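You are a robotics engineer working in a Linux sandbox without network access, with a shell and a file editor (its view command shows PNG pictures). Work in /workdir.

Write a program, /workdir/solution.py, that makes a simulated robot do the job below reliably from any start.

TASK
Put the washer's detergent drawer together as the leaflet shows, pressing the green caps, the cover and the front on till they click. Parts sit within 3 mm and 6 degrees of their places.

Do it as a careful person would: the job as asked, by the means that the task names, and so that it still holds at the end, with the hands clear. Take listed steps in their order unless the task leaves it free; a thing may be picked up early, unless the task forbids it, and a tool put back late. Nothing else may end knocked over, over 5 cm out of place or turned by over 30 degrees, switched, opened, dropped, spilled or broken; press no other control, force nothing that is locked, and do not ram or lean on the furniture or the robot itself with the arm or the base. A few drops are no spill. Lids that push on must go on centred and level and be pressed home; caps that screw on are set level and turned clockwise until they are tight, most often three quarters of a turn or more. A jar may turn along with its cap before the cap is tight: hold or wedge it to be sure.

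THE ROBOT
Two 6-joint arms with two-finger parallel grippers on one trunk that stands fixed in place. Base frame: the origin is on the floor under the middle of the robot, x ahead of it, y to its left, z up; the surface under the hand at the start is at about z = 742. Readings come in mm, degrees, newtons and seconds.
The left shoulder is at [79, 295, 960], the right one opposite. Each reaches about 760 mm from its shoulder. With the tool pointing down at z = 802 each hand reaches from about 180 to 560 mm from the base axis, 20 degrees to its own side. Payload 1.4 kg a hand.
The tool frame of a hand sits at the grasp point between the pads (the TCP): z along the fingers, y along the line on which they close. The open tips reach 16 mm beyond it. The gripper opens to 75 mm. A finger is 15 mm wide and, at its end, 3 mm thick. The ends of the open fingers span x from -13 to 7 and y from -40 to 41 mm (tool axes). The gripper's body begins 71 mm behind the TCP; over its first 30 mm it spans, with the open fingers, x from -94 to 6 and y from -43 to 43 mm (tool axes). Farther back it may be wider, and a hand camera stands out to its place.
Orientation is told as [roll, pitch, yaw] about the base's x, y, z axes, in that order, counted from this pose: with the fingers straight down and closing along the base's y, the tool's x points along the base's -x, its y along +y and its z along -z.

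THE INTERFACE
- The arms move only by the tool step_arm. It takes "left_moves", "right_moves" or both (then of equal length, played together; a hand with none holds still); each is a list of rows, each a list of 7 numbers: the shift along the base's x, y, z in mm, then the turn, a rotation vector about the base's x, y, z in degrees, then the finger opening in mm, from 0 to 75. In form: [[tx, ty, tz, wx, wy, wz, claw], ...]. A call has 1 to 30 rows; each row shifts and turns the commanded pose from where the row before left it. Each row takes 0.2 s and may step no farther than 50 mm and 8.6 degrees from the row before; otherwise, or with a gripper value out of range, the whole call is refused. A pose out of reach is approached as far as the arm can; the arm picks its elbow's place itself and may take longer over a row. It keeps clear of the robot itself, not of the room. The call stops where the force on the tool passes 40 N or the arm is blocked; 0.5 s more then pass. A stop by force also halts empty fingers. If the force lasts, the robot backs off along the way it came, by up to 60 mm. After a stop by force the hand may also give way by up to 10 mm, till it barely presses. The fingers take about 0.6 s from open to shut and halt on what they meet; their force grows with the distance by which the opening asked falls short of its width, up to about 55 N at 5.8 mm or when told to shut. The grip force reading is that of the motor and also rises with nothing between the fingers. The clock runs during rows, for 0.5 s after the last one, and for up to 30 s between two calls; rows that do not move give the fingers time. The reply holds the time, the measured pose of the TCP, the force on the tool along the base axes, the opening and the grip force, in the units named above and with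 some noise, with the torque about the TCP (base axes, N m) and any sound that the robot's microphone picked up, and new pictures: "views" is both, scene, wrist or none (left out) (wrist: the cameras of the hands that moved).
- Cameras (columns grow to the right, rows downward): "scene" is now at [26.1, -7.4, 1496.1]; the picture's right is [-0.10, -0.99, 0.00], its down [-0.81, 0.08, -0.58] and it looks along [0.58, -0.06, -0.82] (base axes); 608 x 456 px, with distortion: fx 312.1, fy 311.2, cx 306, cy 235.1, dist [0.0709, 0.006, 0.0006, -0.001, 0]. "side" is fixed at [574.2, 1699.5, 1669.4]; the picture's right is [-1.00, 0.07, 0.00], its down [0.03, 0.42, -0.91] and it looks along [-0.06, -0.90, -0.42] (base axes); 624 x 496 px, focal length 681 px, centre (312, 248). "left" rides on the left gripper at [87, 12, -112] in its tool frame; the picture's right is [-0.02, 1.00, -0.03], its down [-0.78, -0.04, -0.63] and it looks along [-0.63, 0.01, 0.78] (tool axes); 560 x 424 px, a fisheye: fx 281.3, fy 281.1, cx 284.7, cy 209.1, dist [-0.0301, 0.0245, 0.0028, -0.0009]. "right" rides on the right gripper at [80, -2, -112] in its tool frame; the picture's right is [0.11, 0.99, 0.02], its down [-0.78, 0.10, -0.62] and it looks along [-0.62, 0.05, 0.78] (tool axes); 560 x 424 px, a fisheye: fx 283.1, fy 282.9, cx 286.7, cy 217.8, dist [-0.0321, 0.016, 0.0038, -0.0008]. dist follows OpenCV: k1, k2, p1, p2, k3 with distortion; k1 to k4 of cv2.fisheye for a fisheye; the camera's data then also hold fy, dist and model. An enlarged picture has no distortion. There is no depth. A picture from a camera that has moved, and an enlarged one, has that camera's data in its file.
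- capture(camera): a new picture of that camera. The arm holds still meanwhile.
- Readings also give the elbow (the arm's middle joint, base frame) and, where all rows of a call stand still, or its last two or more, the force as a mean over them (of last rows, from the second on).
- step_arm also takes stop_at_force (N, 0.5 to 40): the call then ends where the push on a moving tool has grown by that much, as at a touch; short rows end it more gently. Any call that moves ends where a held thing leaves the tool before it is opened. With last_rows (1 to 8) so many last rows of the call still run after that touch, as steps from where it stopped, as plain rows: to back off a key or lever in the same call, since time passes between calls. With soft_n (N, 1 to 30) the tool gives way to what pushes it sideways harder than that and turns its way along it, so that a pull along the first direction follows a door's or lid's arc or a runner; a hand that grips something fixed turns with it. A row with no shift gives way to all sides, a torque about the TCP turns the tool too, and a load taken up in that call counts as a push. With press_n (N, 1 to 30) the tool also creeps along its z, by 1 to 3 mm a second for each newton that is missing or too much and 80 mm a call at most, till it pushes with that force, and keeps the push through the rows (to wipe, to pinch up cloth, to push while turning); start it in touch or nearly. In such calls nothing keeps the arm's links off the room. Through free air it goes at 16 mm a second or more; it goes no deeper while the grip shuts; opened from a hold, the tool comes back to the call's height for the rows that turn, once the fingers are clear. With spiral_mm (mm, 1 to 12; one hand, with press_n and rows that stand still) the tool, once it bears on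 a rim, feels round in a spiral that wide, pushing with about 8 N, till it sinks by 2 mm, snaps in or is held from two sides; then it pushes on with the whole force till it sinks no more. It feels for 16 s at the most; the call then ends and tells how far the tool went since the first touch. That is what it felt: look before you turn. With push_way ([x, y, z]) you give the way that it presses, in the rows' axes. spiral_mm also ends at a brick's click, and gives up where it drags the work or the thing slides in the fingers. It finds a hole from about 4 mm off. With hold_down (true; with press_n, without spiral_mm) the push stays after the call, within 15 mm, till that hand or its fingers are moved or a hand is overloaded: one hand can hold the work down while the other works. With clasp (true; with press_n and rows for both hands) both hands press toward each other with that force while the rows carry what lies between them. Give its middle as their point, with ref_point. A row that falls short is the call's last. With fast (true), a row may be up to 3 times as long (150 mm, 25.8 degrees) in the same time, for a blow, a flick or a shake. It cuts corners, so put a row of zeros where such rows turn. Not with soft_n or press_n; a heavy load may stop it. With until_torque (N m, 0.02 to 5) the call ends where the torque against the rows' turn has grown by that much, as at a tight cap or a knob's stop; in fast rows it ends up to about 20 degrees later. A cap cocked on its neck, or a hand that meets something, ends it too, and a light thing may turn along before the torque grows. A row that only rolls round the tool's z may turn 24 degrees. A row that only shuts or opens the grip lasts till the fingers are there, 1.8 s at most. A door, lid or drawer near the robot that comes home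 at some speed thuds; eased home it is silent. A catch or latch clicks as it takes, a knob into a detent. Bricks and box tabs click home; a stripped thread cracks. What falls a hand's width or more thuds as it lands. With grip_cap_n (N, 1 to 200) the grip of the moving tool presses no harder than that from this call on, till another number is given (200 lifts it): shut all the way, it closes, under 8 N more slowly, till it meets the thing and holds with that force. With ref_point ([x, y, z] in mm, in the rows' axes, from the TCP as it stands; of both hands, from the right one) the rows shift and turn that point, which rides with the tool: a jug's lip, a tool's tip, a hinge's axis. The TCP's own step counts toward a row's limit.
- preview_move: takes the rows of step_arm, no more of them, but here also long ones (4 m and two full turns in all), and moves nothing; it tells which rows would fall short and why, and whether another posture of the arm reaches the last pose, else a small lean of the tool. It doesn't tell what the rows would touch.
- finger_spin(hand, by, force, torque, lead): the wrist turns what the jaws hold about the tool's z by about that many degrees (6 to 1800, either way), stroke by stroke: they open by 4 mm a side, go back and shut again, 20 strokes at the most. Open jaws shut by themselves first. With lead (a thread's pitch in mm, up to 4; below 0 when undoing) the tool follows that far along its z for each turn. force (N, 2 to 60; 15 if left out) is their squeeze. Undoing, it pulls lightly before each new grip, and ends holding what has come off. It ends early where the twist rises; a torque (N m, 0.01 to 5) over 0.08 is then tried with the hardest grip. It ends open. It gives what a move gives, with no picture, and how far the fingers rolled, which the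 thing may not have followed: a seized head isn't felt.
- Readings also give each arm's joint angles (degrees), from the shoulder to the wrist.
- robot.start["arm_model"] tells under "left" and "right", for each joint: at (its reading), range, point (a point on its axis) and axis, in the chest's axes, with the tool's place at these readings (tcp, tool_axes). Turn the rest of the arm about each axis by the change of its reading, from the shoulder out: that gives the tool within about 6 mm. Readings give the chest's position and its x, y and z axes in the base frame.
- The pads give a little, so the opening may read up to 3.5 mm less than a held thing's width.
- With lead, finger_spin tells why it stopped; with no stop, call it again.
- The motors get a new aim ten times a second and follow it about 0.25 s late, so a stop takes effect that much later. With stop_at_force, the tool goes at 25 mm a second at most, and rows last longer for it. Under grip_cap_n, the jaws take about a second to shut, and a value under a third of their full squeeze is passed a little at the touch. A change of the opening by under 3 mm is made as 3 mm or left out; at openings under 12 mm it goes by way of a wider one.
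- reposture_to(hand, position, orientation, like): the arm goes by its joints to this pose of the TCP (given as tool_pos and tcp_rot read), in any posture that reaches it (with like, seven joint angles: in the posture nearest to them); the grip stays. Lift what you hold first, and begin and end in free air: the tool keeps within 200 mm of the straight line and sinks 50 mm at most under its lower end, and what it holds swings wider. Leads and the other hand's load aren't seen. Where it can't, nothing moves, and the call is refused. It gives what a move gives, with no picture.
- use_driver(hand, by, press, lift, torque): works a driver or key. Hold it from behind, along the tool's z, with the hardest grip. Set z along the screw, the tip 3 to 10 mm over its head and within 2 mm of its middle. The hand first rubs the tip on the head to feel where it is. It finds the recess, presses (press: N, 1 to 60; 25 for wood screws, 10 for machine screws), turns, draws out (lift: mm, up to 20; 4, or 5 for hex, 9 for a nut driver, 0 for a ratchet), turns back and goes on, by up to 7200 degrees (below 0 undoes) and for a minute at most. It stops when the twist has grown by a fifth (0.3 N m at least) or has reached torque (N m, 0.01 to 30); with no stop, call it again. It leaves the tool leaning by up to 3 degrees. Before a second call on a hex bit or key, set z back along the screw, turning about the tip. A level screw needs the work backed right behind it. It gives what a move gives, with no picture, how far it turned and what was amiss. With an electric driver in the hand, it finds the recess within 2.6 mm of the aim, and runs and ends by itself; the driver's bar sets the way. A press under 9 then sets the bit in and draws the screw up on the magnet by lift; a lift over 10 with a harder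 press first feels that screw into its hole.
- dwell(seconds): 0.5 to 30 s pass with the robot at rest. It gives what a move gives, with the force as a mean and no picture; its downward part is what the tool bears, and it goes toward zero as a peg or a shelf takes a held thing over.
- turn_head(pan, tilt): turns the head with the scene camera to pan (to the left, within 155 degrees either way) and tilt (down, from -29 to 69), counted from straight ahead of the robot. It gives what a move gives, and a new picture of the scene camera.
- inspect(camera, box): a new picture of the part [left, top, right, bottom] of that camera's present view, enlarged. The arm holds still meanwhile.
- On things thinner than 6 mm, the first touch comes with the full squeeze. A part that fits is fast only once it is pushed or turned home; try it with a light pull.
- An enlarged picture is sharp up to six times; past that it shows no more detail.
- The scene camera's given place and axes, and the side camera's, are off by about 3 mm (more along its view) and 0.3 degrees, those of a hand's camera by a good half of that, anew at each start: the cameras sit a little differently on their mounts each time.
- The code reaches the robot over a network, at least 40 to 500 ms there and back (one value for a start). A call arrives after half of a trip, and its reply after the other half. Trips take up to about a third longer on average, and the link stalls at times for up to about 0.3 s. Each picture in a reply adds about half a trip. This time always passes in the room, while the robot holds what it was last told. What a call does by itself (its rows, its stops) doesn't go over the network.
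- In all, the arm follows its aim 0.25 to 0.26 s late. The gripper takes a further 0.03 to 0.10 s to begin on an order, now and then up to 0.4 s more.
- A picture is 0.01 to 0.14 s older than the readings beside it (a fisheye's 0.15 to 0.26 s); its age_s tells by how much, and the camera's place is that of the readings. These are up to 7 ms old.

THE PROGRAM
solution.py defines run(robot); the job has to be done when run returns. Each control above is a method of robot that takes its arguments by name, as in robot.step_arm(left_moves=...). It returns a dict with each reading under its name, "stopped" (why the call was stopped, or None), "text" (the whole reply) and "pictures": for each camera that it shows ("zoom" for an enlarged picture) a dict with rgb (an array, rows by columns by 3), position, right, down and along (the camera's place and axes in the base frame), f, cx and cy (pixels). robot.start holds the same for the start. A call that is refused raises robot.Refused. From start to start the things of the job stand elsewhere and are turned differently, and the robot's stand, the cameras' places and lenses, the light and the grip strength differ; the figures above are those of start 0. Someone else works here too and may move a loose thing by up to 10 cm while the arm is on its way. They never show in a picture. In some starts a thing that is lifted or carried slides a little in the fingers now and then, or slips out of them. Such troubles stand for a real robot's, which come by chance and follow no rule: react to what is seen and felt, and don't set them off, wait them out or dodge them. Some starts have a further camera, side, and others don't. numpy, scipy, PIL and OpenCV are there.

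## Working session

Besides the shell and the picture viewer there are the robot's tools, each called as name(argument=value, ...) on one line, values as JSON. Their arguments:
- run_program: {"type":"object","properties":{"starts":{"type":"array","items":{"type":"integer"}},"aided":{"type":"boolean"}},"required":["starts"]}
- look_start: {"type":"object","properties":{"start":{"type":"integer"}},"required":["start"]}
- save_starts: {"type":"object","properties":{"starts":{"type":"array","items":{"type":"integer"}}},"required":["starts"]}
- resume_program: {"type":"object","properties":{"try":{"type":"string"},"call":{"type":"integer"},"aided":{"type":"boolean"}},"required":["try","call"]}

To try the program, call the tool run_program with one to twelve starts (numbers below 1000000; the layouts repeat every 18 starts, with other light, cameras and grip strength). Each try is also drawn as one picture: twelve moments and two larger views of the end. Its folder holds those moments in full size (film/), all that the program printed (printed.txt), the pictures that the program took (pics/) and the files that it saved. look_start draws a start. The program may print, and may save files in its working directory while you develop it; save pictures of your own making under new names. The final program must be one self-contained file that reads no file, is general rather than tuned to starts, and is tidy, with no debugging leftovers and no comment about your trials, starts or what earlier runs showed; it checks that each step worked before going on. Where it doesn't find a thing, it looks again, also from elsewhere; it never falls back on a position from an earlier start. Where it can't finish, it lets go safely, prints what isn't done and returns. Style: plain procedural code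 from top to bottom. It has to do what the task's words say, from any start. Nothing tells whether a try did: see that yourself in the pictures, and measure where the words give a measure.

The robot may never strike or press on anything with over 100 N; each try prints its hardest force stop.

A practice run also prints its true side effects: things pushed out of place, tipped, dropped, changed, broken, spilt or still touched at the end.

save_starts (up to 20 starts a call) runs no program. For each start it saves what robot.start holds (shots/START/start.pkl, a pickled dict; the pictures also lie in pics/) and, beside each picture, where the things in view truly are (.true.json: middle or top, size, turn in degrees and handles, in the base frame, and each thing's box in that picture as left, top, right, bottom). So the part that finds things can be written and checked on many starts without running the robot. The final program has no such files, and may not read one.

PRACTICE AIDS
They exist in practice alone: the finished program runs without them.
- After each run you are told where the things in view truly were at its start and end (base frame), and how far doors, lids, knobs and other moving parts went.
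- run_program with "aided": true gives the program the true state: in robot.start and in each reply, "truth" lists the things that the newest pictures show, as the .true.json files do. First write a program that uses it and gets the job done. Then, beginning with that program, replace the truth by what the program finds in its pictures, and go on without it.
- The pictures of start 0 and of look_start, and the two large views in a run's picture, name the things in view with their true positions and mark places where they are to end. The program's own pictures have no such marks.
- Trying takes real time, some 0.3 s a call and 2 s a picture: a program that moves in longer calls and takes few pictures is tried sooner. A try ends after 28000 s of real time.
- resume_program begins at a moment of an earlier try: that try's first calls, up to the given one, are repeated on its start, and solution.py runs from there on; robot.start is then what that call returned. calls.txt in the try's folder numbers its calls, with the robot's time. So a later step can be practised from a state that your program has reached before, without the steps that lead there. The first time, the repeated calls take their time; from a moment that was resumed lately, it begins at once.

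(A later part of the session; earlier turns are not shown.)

View /tmp/a.png

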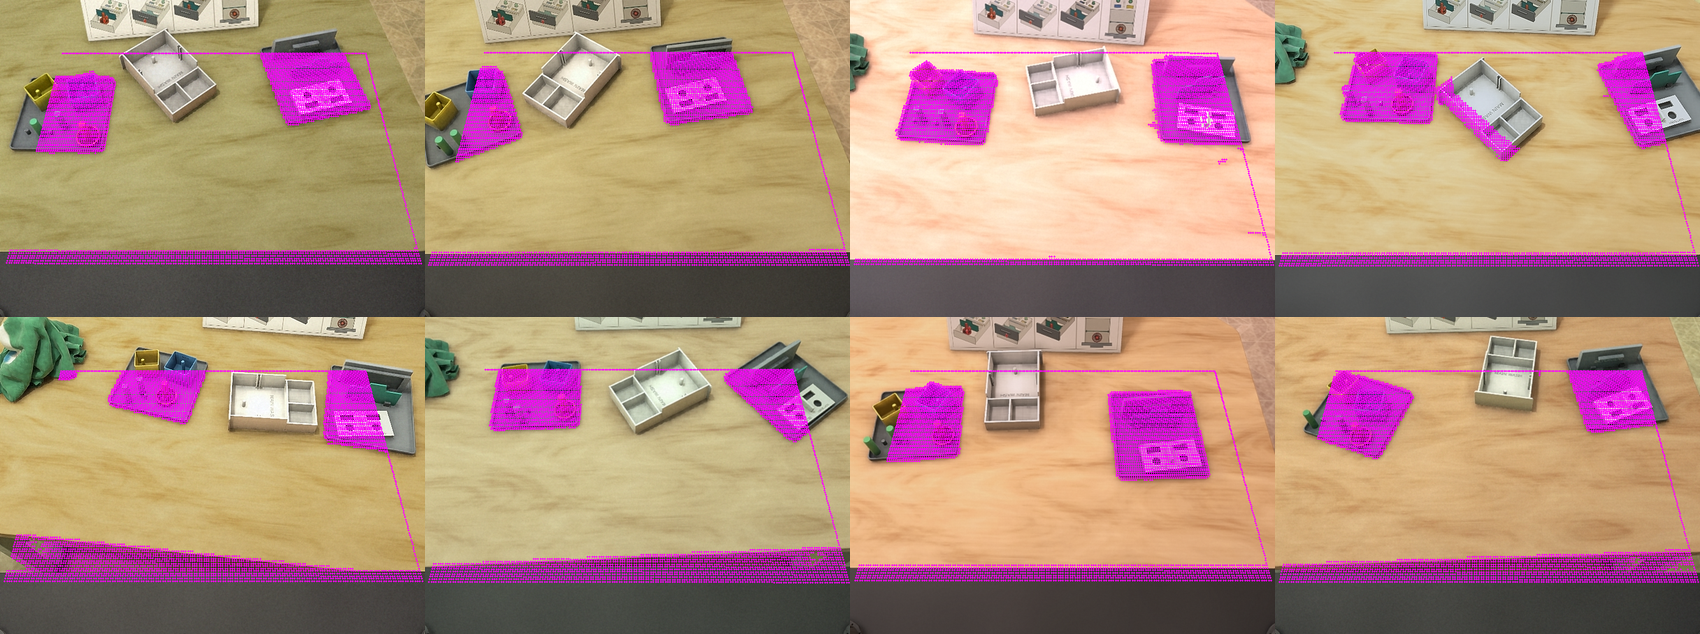

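```bash
cd /workdir; cat src/a_geo.py src/b_models.py
```

```text
"""Put the washer's detergent drawer together.

Every part has a small solid model whose edges are fitted to enlarged pictures.
The shell is first set where both arms reach it. Then, in the leaflet's order, one
hand brings each part while the other hand's camera watches from the side.
Lengths are in mm, angles in degrees, and poses are 4 x 4 matrices.
"""
from functools import lru_cache
from itertools import product
from types import SimpleNamespace

import cv2
import numpy as np
from scipy.spatial import ConvexHull, cKDTree
from scipy.spatial.transform import Rotation

HANDS = ("left", "right")
OTHER = {"left": "right", "right": "left"}
DOWN = np.diag([-1.0, 1.0, -1.0])
S = SimpleNamespace()  # all that is known during one run


class Setback(Exception):
    """A step did not work out and has to be tried anew."""


# ---------------------------------------------------------------- poses

def rot(vector):
    return cv2.Rodrigues(np.radians(np.asarray(vector, float)))[0]


def pose(position=(0, 0, 0), axes=np.eye(3)):
    T = np.eye(4)
    T[:3, :3], T[:3, 3] = axes, position
    return T


def turned(yaw, position=(0, 0, 0)):
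    return pose(position, rot([0, 0, yaw]))


def inv(T):
    return pose(-T[:3, :3].T @ T[:3, 3], T[:3, :3].T)


def apply(T, points):
    return np.asarray(points, float) @ T[:3, :3].T + T[:3, 3]


def diff(A, B):
    """The shift and the rotation vector that take pose B to pose A."""
    turn = Rotation.from_matrix(A[:3, :3] @ B[:3, :3].T).as_rotvec(degrees=True)
    return np.r_[A[:3, 3] - B[:3, 3], turn]


def nudge(T, change):
    return pose(T[:3, 3] + change[:3], rot(change[3:6]) @ T[:3, :3])


def raised(T, height):
    return pose((0, 0, height)) @ T


def size(vector):
    return float(np.linalg.norm(vector))


def unit(vectors):
    return vectors / (np.linalg.norm(vectors, axis=-1, keepdims=True) + 1e-12)


def spread(shift, turn):
    """A pose's covariance from its standard deviations (one or three each)."""
    return np.diag(np.r_[np.ones(3) * shift, np.ones(3) * turn] ** 2)


# ---------------------------------------------------------------- shapes
# A shape is a list of convex solids, each given by its corners. A part's origin is the
# middle of its foot; when it is in its place, its y axis points to the drawer's back.

def box(xs, ys, zs):
    return np.array(list(product(xs, ys, zs)), float)


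def bevelled(xs, ys, zs, bevel):
    x, y, z = [(min(v) + bevel, max(v) - bevel) for v in (xs, ys, zs)]
    return np.vstack([box(xs, y, z), box(x, ys, z), box(x, y, zs)])


def plate(half_outline, ys):
    return np.vstack([box((-x, x), ys, [z]) for x, z in half_outline])


def lathe(x, y, profile, sides=24):
    a = np.arange(sides) * 2 * np.pi / sides
    return np.vstack([np.c_[x + r * np.cos(a), y + r * np.sin(a), 0 * a + z] for r, z in profile])


def tube(half_x, half_y, radius, section, steps):
    """A wall of the given cross-section round a rectangle with rounded corners."""
    cuts = []
    for k, (sx, sy) in enumerate(((1, 1), (-1, 1), (-1, -1), (1, -1))):
        for a in np.pi / 2 * (k + np.arange(steps + (half_x > radius)) / steps):
            cuts.append([(sx * (half_x - radius) + (radius + out) * np.cos(a),
                          sy * (half_y - radius) + (radius + out) * np.sin(a), z) for out, z in section])
    return [np.array(cuts[i - 1] + cuts[i]) for i in range(len(cuts))]


def shell_shape():
    solids = [box((-57, 57), (-88, 91), (0, 3)), plate([(64, 0), (64, 46), (61.7, 50)], (-91, -88)),
              box((-57, 57), (88, 91), (0, 34)), box((-57, 57), (30, 33), (0, 34)),
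              box((4, 7), (30, 91), (0, 34)), lathe(0, -60, [(3.85, 2), (3.85, 22.6), (3.05, 24.1)])]
    for s in (-1, 1):
        solids += [box((54 * s, 57 * s), (-88, 28), (0, 50)), box((54 * s, 57 * s), (28, 91), (0, 34))]
        for k in (-1, 1):
            solids.append(np.vstack([box((49 * s, 54 * s), (1.9 * k - 30, 5 * k - 30), (2, 43)),
                                     box((49 * s, 54 * s), (3.9 * k - 30, 5 * k - 30), [47])]))
    return solids


def cup_shape(half_x):
    section = [(-1.1, 0), (-0.2, 1.3), (0, 45.6), (-0.4, 46), (-1.5, 46), (-1.9, 45.6), (-2.1, 0)]
    return tube(half_x, 27.1, 4, section, 3) + [box((1.8 - half_x, half_x - 1.8), (-25.3, 25.3), (1, 2)),
                                                lathe(0, 10, [(3.8, 1), (3.8, 38.1), (3.2, 40.1)])]


def cap_shape():
    return [lathe(0, 0, [(7.3, 0), (7.4, 0.8), (7.4, 53.6), (6.6, 55.6)], 32)]


def sieve_shape():
    return tube(23.1, 23.1, 23.1, [(0, 0), (0, 11.8), (-2.8, 11.8), (-2.8, 0)], 10) + [
        lathe(0, 0, [(22, 0), (22, 2)]), lathe(0, 0, [(7.55, 1), (7.55, 57.8), (6.65, 60)], 32)]


def gate_shape():
    return [plate([(51, 0), (53.5, 3), (53.5, 43.9)], (-1.5, 1.5)), plate([(20, 43.9), (16, 61.9)], (-1.5, 1.5))]


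def cover_shape():
    """Its holes are drawn as very thin solids on the top."""
    solids = [box((-57, 57), (-30.6, 30.6), (0, 10.6)), bevelled((0.8, 5.2), (-17.7, 17.7), (8, 26.6), 0.6)]
    for x in (-25, 30.5):
        solids += [lathe(x, 10, [(8.75, 10.6), (8.75, 10.65)]), box((x - 14.7, x + 14.7), (-21.8, -8.2), (10.6, 10.65))]
    return solids


def front_shape():
    solids = [bevelled((-71, 71), (-2.8, 5.1), (0, 66), 1.3), bevelled((-29.5, 29.5), (-11.7, -1), (37.5, 46.5), 1.3),
              box((-70.4, 70.4), (4, 12.1), (49.5, 53.5))]
    for s in (-1, 1):
        solids += [box((64.5 * s, 70.4 * s), (4, 9.5), (0, 50)),
                   np.vstack([box((58.3 * s, 70.4 * s), (9.4, 12.1), (4, 50)), box((58.3 * s, 70.4 * s), (10.7, 12.1), [0])])]
    return solids


def hand_shape(opening):
    """Fingers, gripper body, wrist and camera, in the tool frame."""
    sections = [(14.3, -5.3, 5.5, 0, 2.4), (8, -11.2, 5.7, 0, 3.5), (0, -18.8, 5.9, 0.15, 4.7), (-15, -31.7, 6.3, 0.95, 7.4),
                (-30, -44.6, 6.3, 1.8, 14.3), (-45, -58, 6.3, 2.5, 21.4), (-62, -94, 6.3, 3, 35), (-78, -94, 6.3, 3, 35)]
    solids = [box((-94, 6), (-44, 44), (-101, -71)), lathe(-44, 0, [(33, -101), (40, -230)], 8),
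              box((70, 100), (-18, 22), (-130, -100)), box((-20, 75), (-4, 10), (-123, -111))]
    for s in (-1, 1):
        cuts = [box((x0, x1), (s * (opening / 2 + y0), s * (opening / 2 + y1)), [z]) for z, x0, x1, y0, y1 in sections]
        solids += [np.vstack(pair) for pair in zip(cuts, cuts[1:])]
    return solids


def distance_to(model, points):
    """How far each point lies outside the model (below zero: inside)."""
    heights = points @ model.planes[:, :3].T + model.planes[:, 3]
    return np.maximum.reduceat(heights, model.first, axis=1).min(1)


def build(solids, step=2.0):
    """A model: the solids' face planes, and points along their outer edges.

    A row of its edges holds a point, the edge's direction, the normals of the two faces,
    a weight, and -1 at a hole or else 1."""
    planes, first, rows = [], [], []
    for corners in solids:
        hull = ConvexHull(corners)
        first.append(sum(map(len, planes)))
        planes.append(np.unique(hull.equations.round(6), axis=0))
        solid = 1 if np.ptp(corners[:, 2]) > 0.1 else -1
        for (face, k), neighbour in np.ndenumerate(hull.neighbors):
            n1, n2 = hull.equations[[face, neighbour], :3]
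            if neighbour > face and n1 @ n2 < 0.9999:
                a, b = corners[np.delete(hull.simplices[face], k)]
                count = max(1, round(size(b - a) / step))
                rest = np.r_[unit(b - a), n1, n2, min(1, size(b - a) / step), solid]
                rows.append(np.c_[a + np.outer(np.arange(count) + 0.5, b - a) / count, np.tile(rest, (count, 1))])
    edges = np.vstack(rows)
    model = SimpleNamespace(planes=np.vstack(planes), first=np.array(first), corners=np.vstack(solids), dark=False)
    points, n1, n2 = edges[:, :3], edges[:, 6:9], edges[:, 9:12]
    cosine = np.sum(n1 * n2, 1, keepdims=True)
    probes = [0.02 * unit(a - cosine * b) - 0.001 * b for a, b in ((n1, n2), (n2, n1))]
    model.edges = edges[np.all([distance_to(model, points + s * p) > 0 for p in probes for s in (1, -1)], 0)]
    cloud = np.vstack([model.corners, points])
    model.cloud = cloud[np.unique(np.round(cloud / 7), axis=0, return_index=True)[1]]
    model.bounds = np.array([model.corners.min(0), model.corners.max(0)])
    return model


@lru_cache(None)
def hand_model(opening, with_camera=True):
    solids = hand_shape(opening)
    model = build(solids if with_camera else solids[:2] + solids[4:])
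    model.edges, model.dark = model.edges[model.edges[:, 2] > -22], True
    return model


# ---------------------------------------------------------------- parts
# hue: the range of its colour (None: white or grey); turns: the turns about z that leave it alike;
# twins: turns that look nearly alike; on, seat: what it goes on, and
# where; entry: how far above the seat it first meets that; clicks: it has to be pressed home;
# holds: for each way to grip it the middle of the pads, the axis on which they close, its width
# there, and how far the fingers may lean sideways.

def part(shape, hue, holds, turns=(0,), twins=(), on="shell", seat=None, entry=0, clicks=False):
    return SimpleNamespace(model=build(shape), hue=hue, holds=holds, turns=turns, twins=twins,
                           on=on, seat=seat, entry=entry, clicks=clicks)


ROUND = tuple(range(0, 360, 15))
PARTS = {
    "shell": part(shell_shape(), None, twins=(180,),
                  holds=[((55.5, 0, 32), 0, 3, 0), ((-55.5, 0, 32), 0, 3, 0), ((-24, 31.5, 20), 1, 3, 0)]),
    "softener cup": part(cup_shape(28.6), (170, 255), twins=(90, 180, 270), seat=(-25, 60.5, 3), entry=31,
                         holds=[((0, 0, 40), 1, 54.2, 0), ((0, 0, 38), 0, 57.2, 0)]),
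    "bleach cup": part(cup_shape(23.1), (25, 85), twins=(90, 180, 270), seat=(30.5, 60.5, 3), entry=31,
                       holds=[((0, 0, 40), 1, 54.2, 0), ((0, 0, 38), 0, 46.2, 0)]),
    "first cap": part(cap_shape(), (75, 175), turns=ROUND, on="softener cup", seat=(0, 10, 6), entry=34,
                      clicks=True, holds=[((0, 0, 46), 1, 15, 0)]),
    "second cap": part(cap_shape(), (75, 175), turns=ROUND, on="bleach cup", seat=(0, 10, 6), entry=34,
                       clicks=True, holds=[((0, 0, 46), 1, 15, 0)]),
    "cover": part(cover_shape(), None, twins=(180,), seat=(0, 60.5, 41.4), entry=16, clicks=True,
                  holds=[((3, 0, 19.5), 0, 4.6, 0)]),
    "sieve": part(sieve_shape(), (-30, 26), turns=ROUND, seat=(0, -60, 3), entry=21,
                  holds=[((0, 0, 49), 1, 15, 0)]),
    "gate": part(gate_shape(), (130, 215), turns=(0, 180), seat=(0, -30, 3), entry=47,
                 holds=[((0, 0, 47), 1, 3, 26)]),
    "front": part(front_shape(), None, twins=(180,), seat=(0, -97.3, 0.3), entry=50, clicks=True,
                  holds=[((0, 1.1, 59), 1, 8, 30)]),
}
STEPS = list(PARTS)[1:]
```

```bash
cd /workdir; cat src/c_vision.py
```

```text
# ---------------------------------------------------------------- fitting a model to a picture
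# A body is (model, its pose in the camera's frame, scale). A change of a body has seven
# numbers: shift, rotation vector, and growth in percent.

def camera_pose(picture):
    u, _, v = np.linalg.svd(np.array([picture["right"], picture["down"], picture["along"]], float).T)
    return pose(picture["position"], u @ v)


def pixels(picture, points):
    """Where points of the camera's frame appear in its picture."""
    points = np.atleast_2d(points)
    x, y = points[:, :2].T / np.maximum(points[:, 2], 1e-3)
    k = picture.get("dist")
    if picture.get("model") == "fisheye":
        r = np.hypot(x, y) + 1e-12
        t = np.arctan(r)
        gain = t * np.polyval([k[3], k[2], k[1], k[0], 1], t * t) / r
        x, y = x * gain, y * gain
    elif k is not None:
        r = x * x + y * y
        gain = np.polyval([k[4], k[1], k[0], 1], r) + 2 * k[2] * y + 2 * k[3] * x
        x, y = x * gain + k[3] * r, y * gain + k[2] * r
    return np.stack([picture["f"] * x + picture["cx"], picture.get("fy", picture["f"]) * y + picture["cy"]], 1)


def features(picture):
    """Brightness and two colour differences, on a roughly logarithmic scale."""
    if "features" not in picture:
        light = np.log(cv2.GaussianBlur(np.asarray(picture["rgb"], np.float32), (0, 0), 0.7) + 60)
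        picture["features"] = light @ np.float32([[1 / 3, 1, 0.5], [1 / 3, -1, 0.5], [1 / 3, 0, -1]])
    return picture["features"]


def hidden(body, points):
    """Which points of the camera's frame the body hides."""
    model, M, scale = body
    back = inv(M)
    at_point = (apply(back, points) / scale @ model.planes[:, :3].T + model.planes[:, 3]).astype(np.float32)
    fall = at_point - (model.planes[:, :3] @ back[:3, 3] / scale + model.planes[:, 3]).astype(np.float32)
    fall[np.abs(fall) < 1e-6] = 1e-6
    crossing = at_point / fall
    enters = np.maximum.reduceat(np.where(fall > 0, crossing, 0), model.first, axis=1)
    leaves = np.minimum.reduceat(np.where(fall < 0, crossing, 1), model.first, axis=1)
    return (np.minimum(leaves, 1) - np.maximum(enters, 0)).max(1) * np.linalg.norm(points, axis=1) > 0.02


def visible_edges(picture, body, others=(), most=900):
    """The body's edges that show in the picture, their points, and which of them are outlines."""
    model, M, scale = body
    edges = model.edges
    sight = inv(M)[:3, 3] / scale - edges[:, :3]
    n1, n2 = edges[:, 6:9], edges[:, 9:12]
    faces1, faces2 = np.sum(sight * n1, 1) > 0, np.sum(sight * n2, 1) > 0
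    outline = faces1 != faces2
    points = apply(M, edges[:, :3] * scale)
    uv = pixels(picture, points)
    inside = (points[:, 2] > 10) & np.all((uv > 3) & (uv < np.array(picture["rgb"].shape[1::-1]) - 4), 1)
    keep = np.flatnonzero(inside & (outline | faces1 & (np.sum(n1 * n2, 1) < 0.65) & (not model.dark)))
    keep = keep[::len(keep) // most + 1]
    for blocker in (body, *others):
        keep = keep[~hidden(blocker, points[keep])]
    return edges[keep], points[keep], outline[keep]


def project_edges(picture, points, directions):
    """Edge points in the picture, their normals there, and how a shift moves them along these."""
    uv = pixels(picture, points)
    slope = np.stack([(pixels(picture, points + axis * 0.01) - uv) * 100 for axis in np.eye(3)], 2)
    normal = unit(np.einsum("nij,nj->ni", slope, directions))[:, ::-1] * [-1, 1]
    return uv, normal, np.einsum("ni,nij->nj", normal, slope)


def scan_edges(picture, body, others, reach):
    """Seek steps of colour across each visible edge, up to reach pixels to either side."""
    edges, points, outline = visible_edges(picture, body, others, 900 if reach < 8 else 450)
    if len(edges) < 12:
        return None
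    M = body[1]
    uv, normal, gain = project_edges(picture, points, edges[:, 3:6] @ M[:3, :3].T)
    offsets = np.arange(-reach - 1, reach + 1.01, 0.5)
    line = uv[:, None] - 0.5 + normal[:, None] * offsets[:, None]
    along = (normal[:, ::-1] * [1, -1])[:, None]
    colour = np.mean([cv2.remap(features(picture), (line + k * along).astype(np.float32), None, cv2.INTER_CUBIC,
                                borderMode=cv2.BORDER_REPLICATE) for k in (-1.5, 0, 1.5)], 0)
    steps = colour[:, 2:] - colour[:, :-2]
    height = np.linalg.norm(steps, axis=2)
    a, b, c = height[:, :-2], height[:, 1:-1], height[:, 2:]
    peak = (b > a) & (b >= c)
    # Of two faces that meet, the one that looks more upward is the brighter.
    between = (edges[:, 6:9] - edges[:, 9:12]) @ M[:3, :3].T
    upward = between @ camera_pose(picture)[2, :3]
    brighter = np.sign(np.sum(between * gain, 1) * upward) * (np.abs(upward) > 0.3) * ~outline * edges[:, 13]
    peak &= steps[:, 1:-1, 0] * brighter[:, None] >= 0
    lever = points - M[:3, 3]
    return SimpleNamespace(J=np.c_[gain, np.radians(np.cross(lever, gain)), np.sum(gain * lever, 1) / 100],
                           offset=offsets[2:-2] + 0.25 * peak * (a - c) / np.minimum(a - 2 * b + c, -1e-9),
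                           strength=peak * b * b / (b * b + 0.025 ** 2) * edges[:, 12:13],
                           total=edges[:, 12].sum(), per_mm=np.median(np.linalg.norm(gain, axis=1)))


def match(scan, change, width):
    """Pair each edge with its nearest step: the normal equations and the share of edges found."""
    width = width * np.hypot(1.0, 0.25 * scan.per_mm)
    likely = scan.strength * np.exp(-0.5 * ((scan.offset - (scan.J @ change)[:, None]) / width) ** 2)
    best = np.arange(len(likely)), likely.argmax(1)
    weighted = scan.J.T * likely[best] / (1.5 + (0.4 * scan.per_mm) ** 2)
    return weighted @ scan.J, weighted @ scan.offset[best], likely[best].sum() / scan.total


def sway(scan, doubt):
    """By how many pixels the edges may be off."""
    return np.sqrt(np.mean(np.sum(scan.J @ doubt * scan.J, 1)))


def best_change(scan, doubt):
    """Search by annealed sampling for the change that lays the most edges on steps of colour."""
    J, strength = scan.J.astype(np.float32), scan.strength.astype(np.float32)
    count, length = strength.shape
    firmness, stiffness = np.linalg.inv(doubt), scan.J.T @ scan.J / count
    changes = S.rng.multivariate_normal(np.zeros(7), doubt, 3000, method="cholesky")
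    changes[0] = 0
    for blur in np.geomspace(max(sway(scan, doubt) / 4, 1), 0.7, 9):
        score = np.minimum(cv2.GaussianBlur(strength, (int(blur * 6) * 2 + 1, 1), blur * 2) * blur * 5,
                           cv2.dilate(strength, np.ones((1, int(blur * 4) * 2 + 1))))
        score[:, [0, -1]] = 0
        cells = np.clip((changes.astype(np.float32) @ J.T * 2 + length / 2).astype(np.int32), 0, length - 1)
        merit = score.ravel()[cells + np.arange(count) * length].mean(1) - 0.002 * np.sum(changes @ firmness * changes, 1)
        best = changes[np.argsort(-merit)[:40]]
        scatter = np.linalg.inv(4 * stiffness / blur ** 2 + 4 * firmness)
        changes = np.vstack([best, np.repeat(best, 25, 0)
                             + S.rng.multivariate_normal(np.zeros(7), scatter, 1000, method="cholesky")])
    return best[0]


def fit(picture, body, doubt, others=(), tries=1):
    """Fit a body whose change has the covariance doubt. Gives (share of edges found, body)."""
    model, guess, scale = body
    firmness = np.linalg.inv(doubt)

    def changed(change):
        return model, nudge(guess, change), scale + change[6] / 100

    best = 0.0, body
    first = scan_edges(picture, body, others, 1)
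    for attempt in range(tries if first else 0):
        total = S.rng.multivariate_normal(np.zeros(7), doubt, method="cholesky") * min(attempt, 1)
        for share in (1, 0.1, 0, 0):
            scan = scan_edges(picture, changed(total), others, int(min(70, 5 + 2.5 * sway(first, doubt * share))))
            if scan is None:
                break
            if share:
                total = total + best_change(scan, doubt * share)
                continue
            change = np.zeros(7)
            for width in (1.6, 1.3, 1, 1):
                H, g, found = match(scan, change, width)
                change = np.linalg.solve(H + firmness, g - firmness @ total)
            total = total + change
        else:
            best = max(best, (found, changed(total)), key=lambda result: result[0])
        if best[0] > 0.75:
            break
    return best


def coloured(picture, hue):
    """The pixels that may belong to a part of this hue."""
    hsv = cv2.cvtColor(cv2.GaussianBlur(np.asarray(picture["rgb"], np.float32) / 255, (0, 0), 1), cv2.COLOR_RGB2HSV)
    if hue is None:
        return hsv[..., 1] < 0.33
    return ((hsv[..., 0] - hue[0]) % 360 < hue[1] - hue[0]) & (hsv[..., 1] > (0.3 if hue[0] < 60 else 0.14))


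def edge_maps(picture, hue):
    """For eight directions: how strong an edge of this hue lies near each second pixel."""
    gx, gy = (cv2.Sobel(features(picture), cv2.CV_32F, *order) / 8 for order in ((1, 0), (0, 1)))
    steps = np.array([np.sum((gx * np.cos(a) + gy * np.sin(a)) ** 2, 2) for a in np.arange(8) * np.pi / 8], np.float32)
    near = cv2.dilate(coloured(picture, hue).astype(np.uint8), np.ones((3, 3)))
    maps = steps / (steps + 0.035 ** 2) * (steps > 0.85 * steps.max(0)) * near
    return np.array([cv2.GaussianBlur(cv2.dilate(m, np.ones((3, 3))), (0, 0), 0.8)[::2, ::2] for m in maps])


def sweep(picture, name, stances, cells):
    """Slide a part's edges over the picture, in each stance and round each cell (x, y) of the table.

    Gives the best few world poses."""
    model, eye = PARTS[name].model, camera_pose(picture)
    reach = int(16 * picture["f"] / (eye[2, 3] - S.table)) + 1
    maps = np.pad(edge_maps(picture, PARTS[name].hue), ((0, 0), (reach, reach), (reach, reach)))
    windows = np.lib.stride_tricks.sliding_window_view(maps, (2 * reach + 1,) * 2, (1, 2))
    span = int(max(size(np.ptp(model.bounds, axis=0)), 90) / 32 * reach)
    busy = span * cv2.blur(maps.max(0), (span, span))[reach:-reach, reach:-reach]
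    hits = []
    for x, y in cells:
        u, v = (pixels(picture, apply(inv(eye), (x, y, S.table + 25)))[0] / 2).astype(int)
        if not (0 <= v < busy.shape[0] and 0 <= u < busy.shape[1] and busy[v, u] > 1):
            continue
        for stance in stances:
            T = pose((x, y, 0)) @ stance
            M = inv(eye) @ T
            edges, points, _ = visible_edges(picture, (model, M, S.scale), most=130)
            if len(edges) < 25:
                continue
            uv, normal, _ = project_edges(picture, points, edges[:, 3:6] @ M[:3, :3].T)
            direction = np.round(np.arctan2(normal[:, 1], normal[:, 0]) * 8 / np.pi).astype(int) % 8
            score = windows[direction, (uv[:, 1] / 2).astype(int), (uv[:, 0] / 2).astype(int)].mean(0)
            peaks = score * (score == cv2.dilate(score, np.ones((5, 5))))
            middle = points.mean(0)
            for row, column in zip(*np.unravel_index(np.argsort(-peaks, None)[:2], score.shape)):
                was = eye[:3, :3] @ middle
                now = eye[:3, :3] @ (middle + np.array([column - reach, row - reach, 0]) * 2 * middle[2] / picture["f"])
                hits.append((peaks[row, column], pose(now * was[2] / now[2] - was) @ T))
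    chosen = []
    for _, T in sorted(hits, key=lambda hit: -hit[0])[:150]:
        if len(chosen) < 8 and all(size(diff(T, other)) > 14 for other in chosen):
            chosen.append(T)
    return chosen
```

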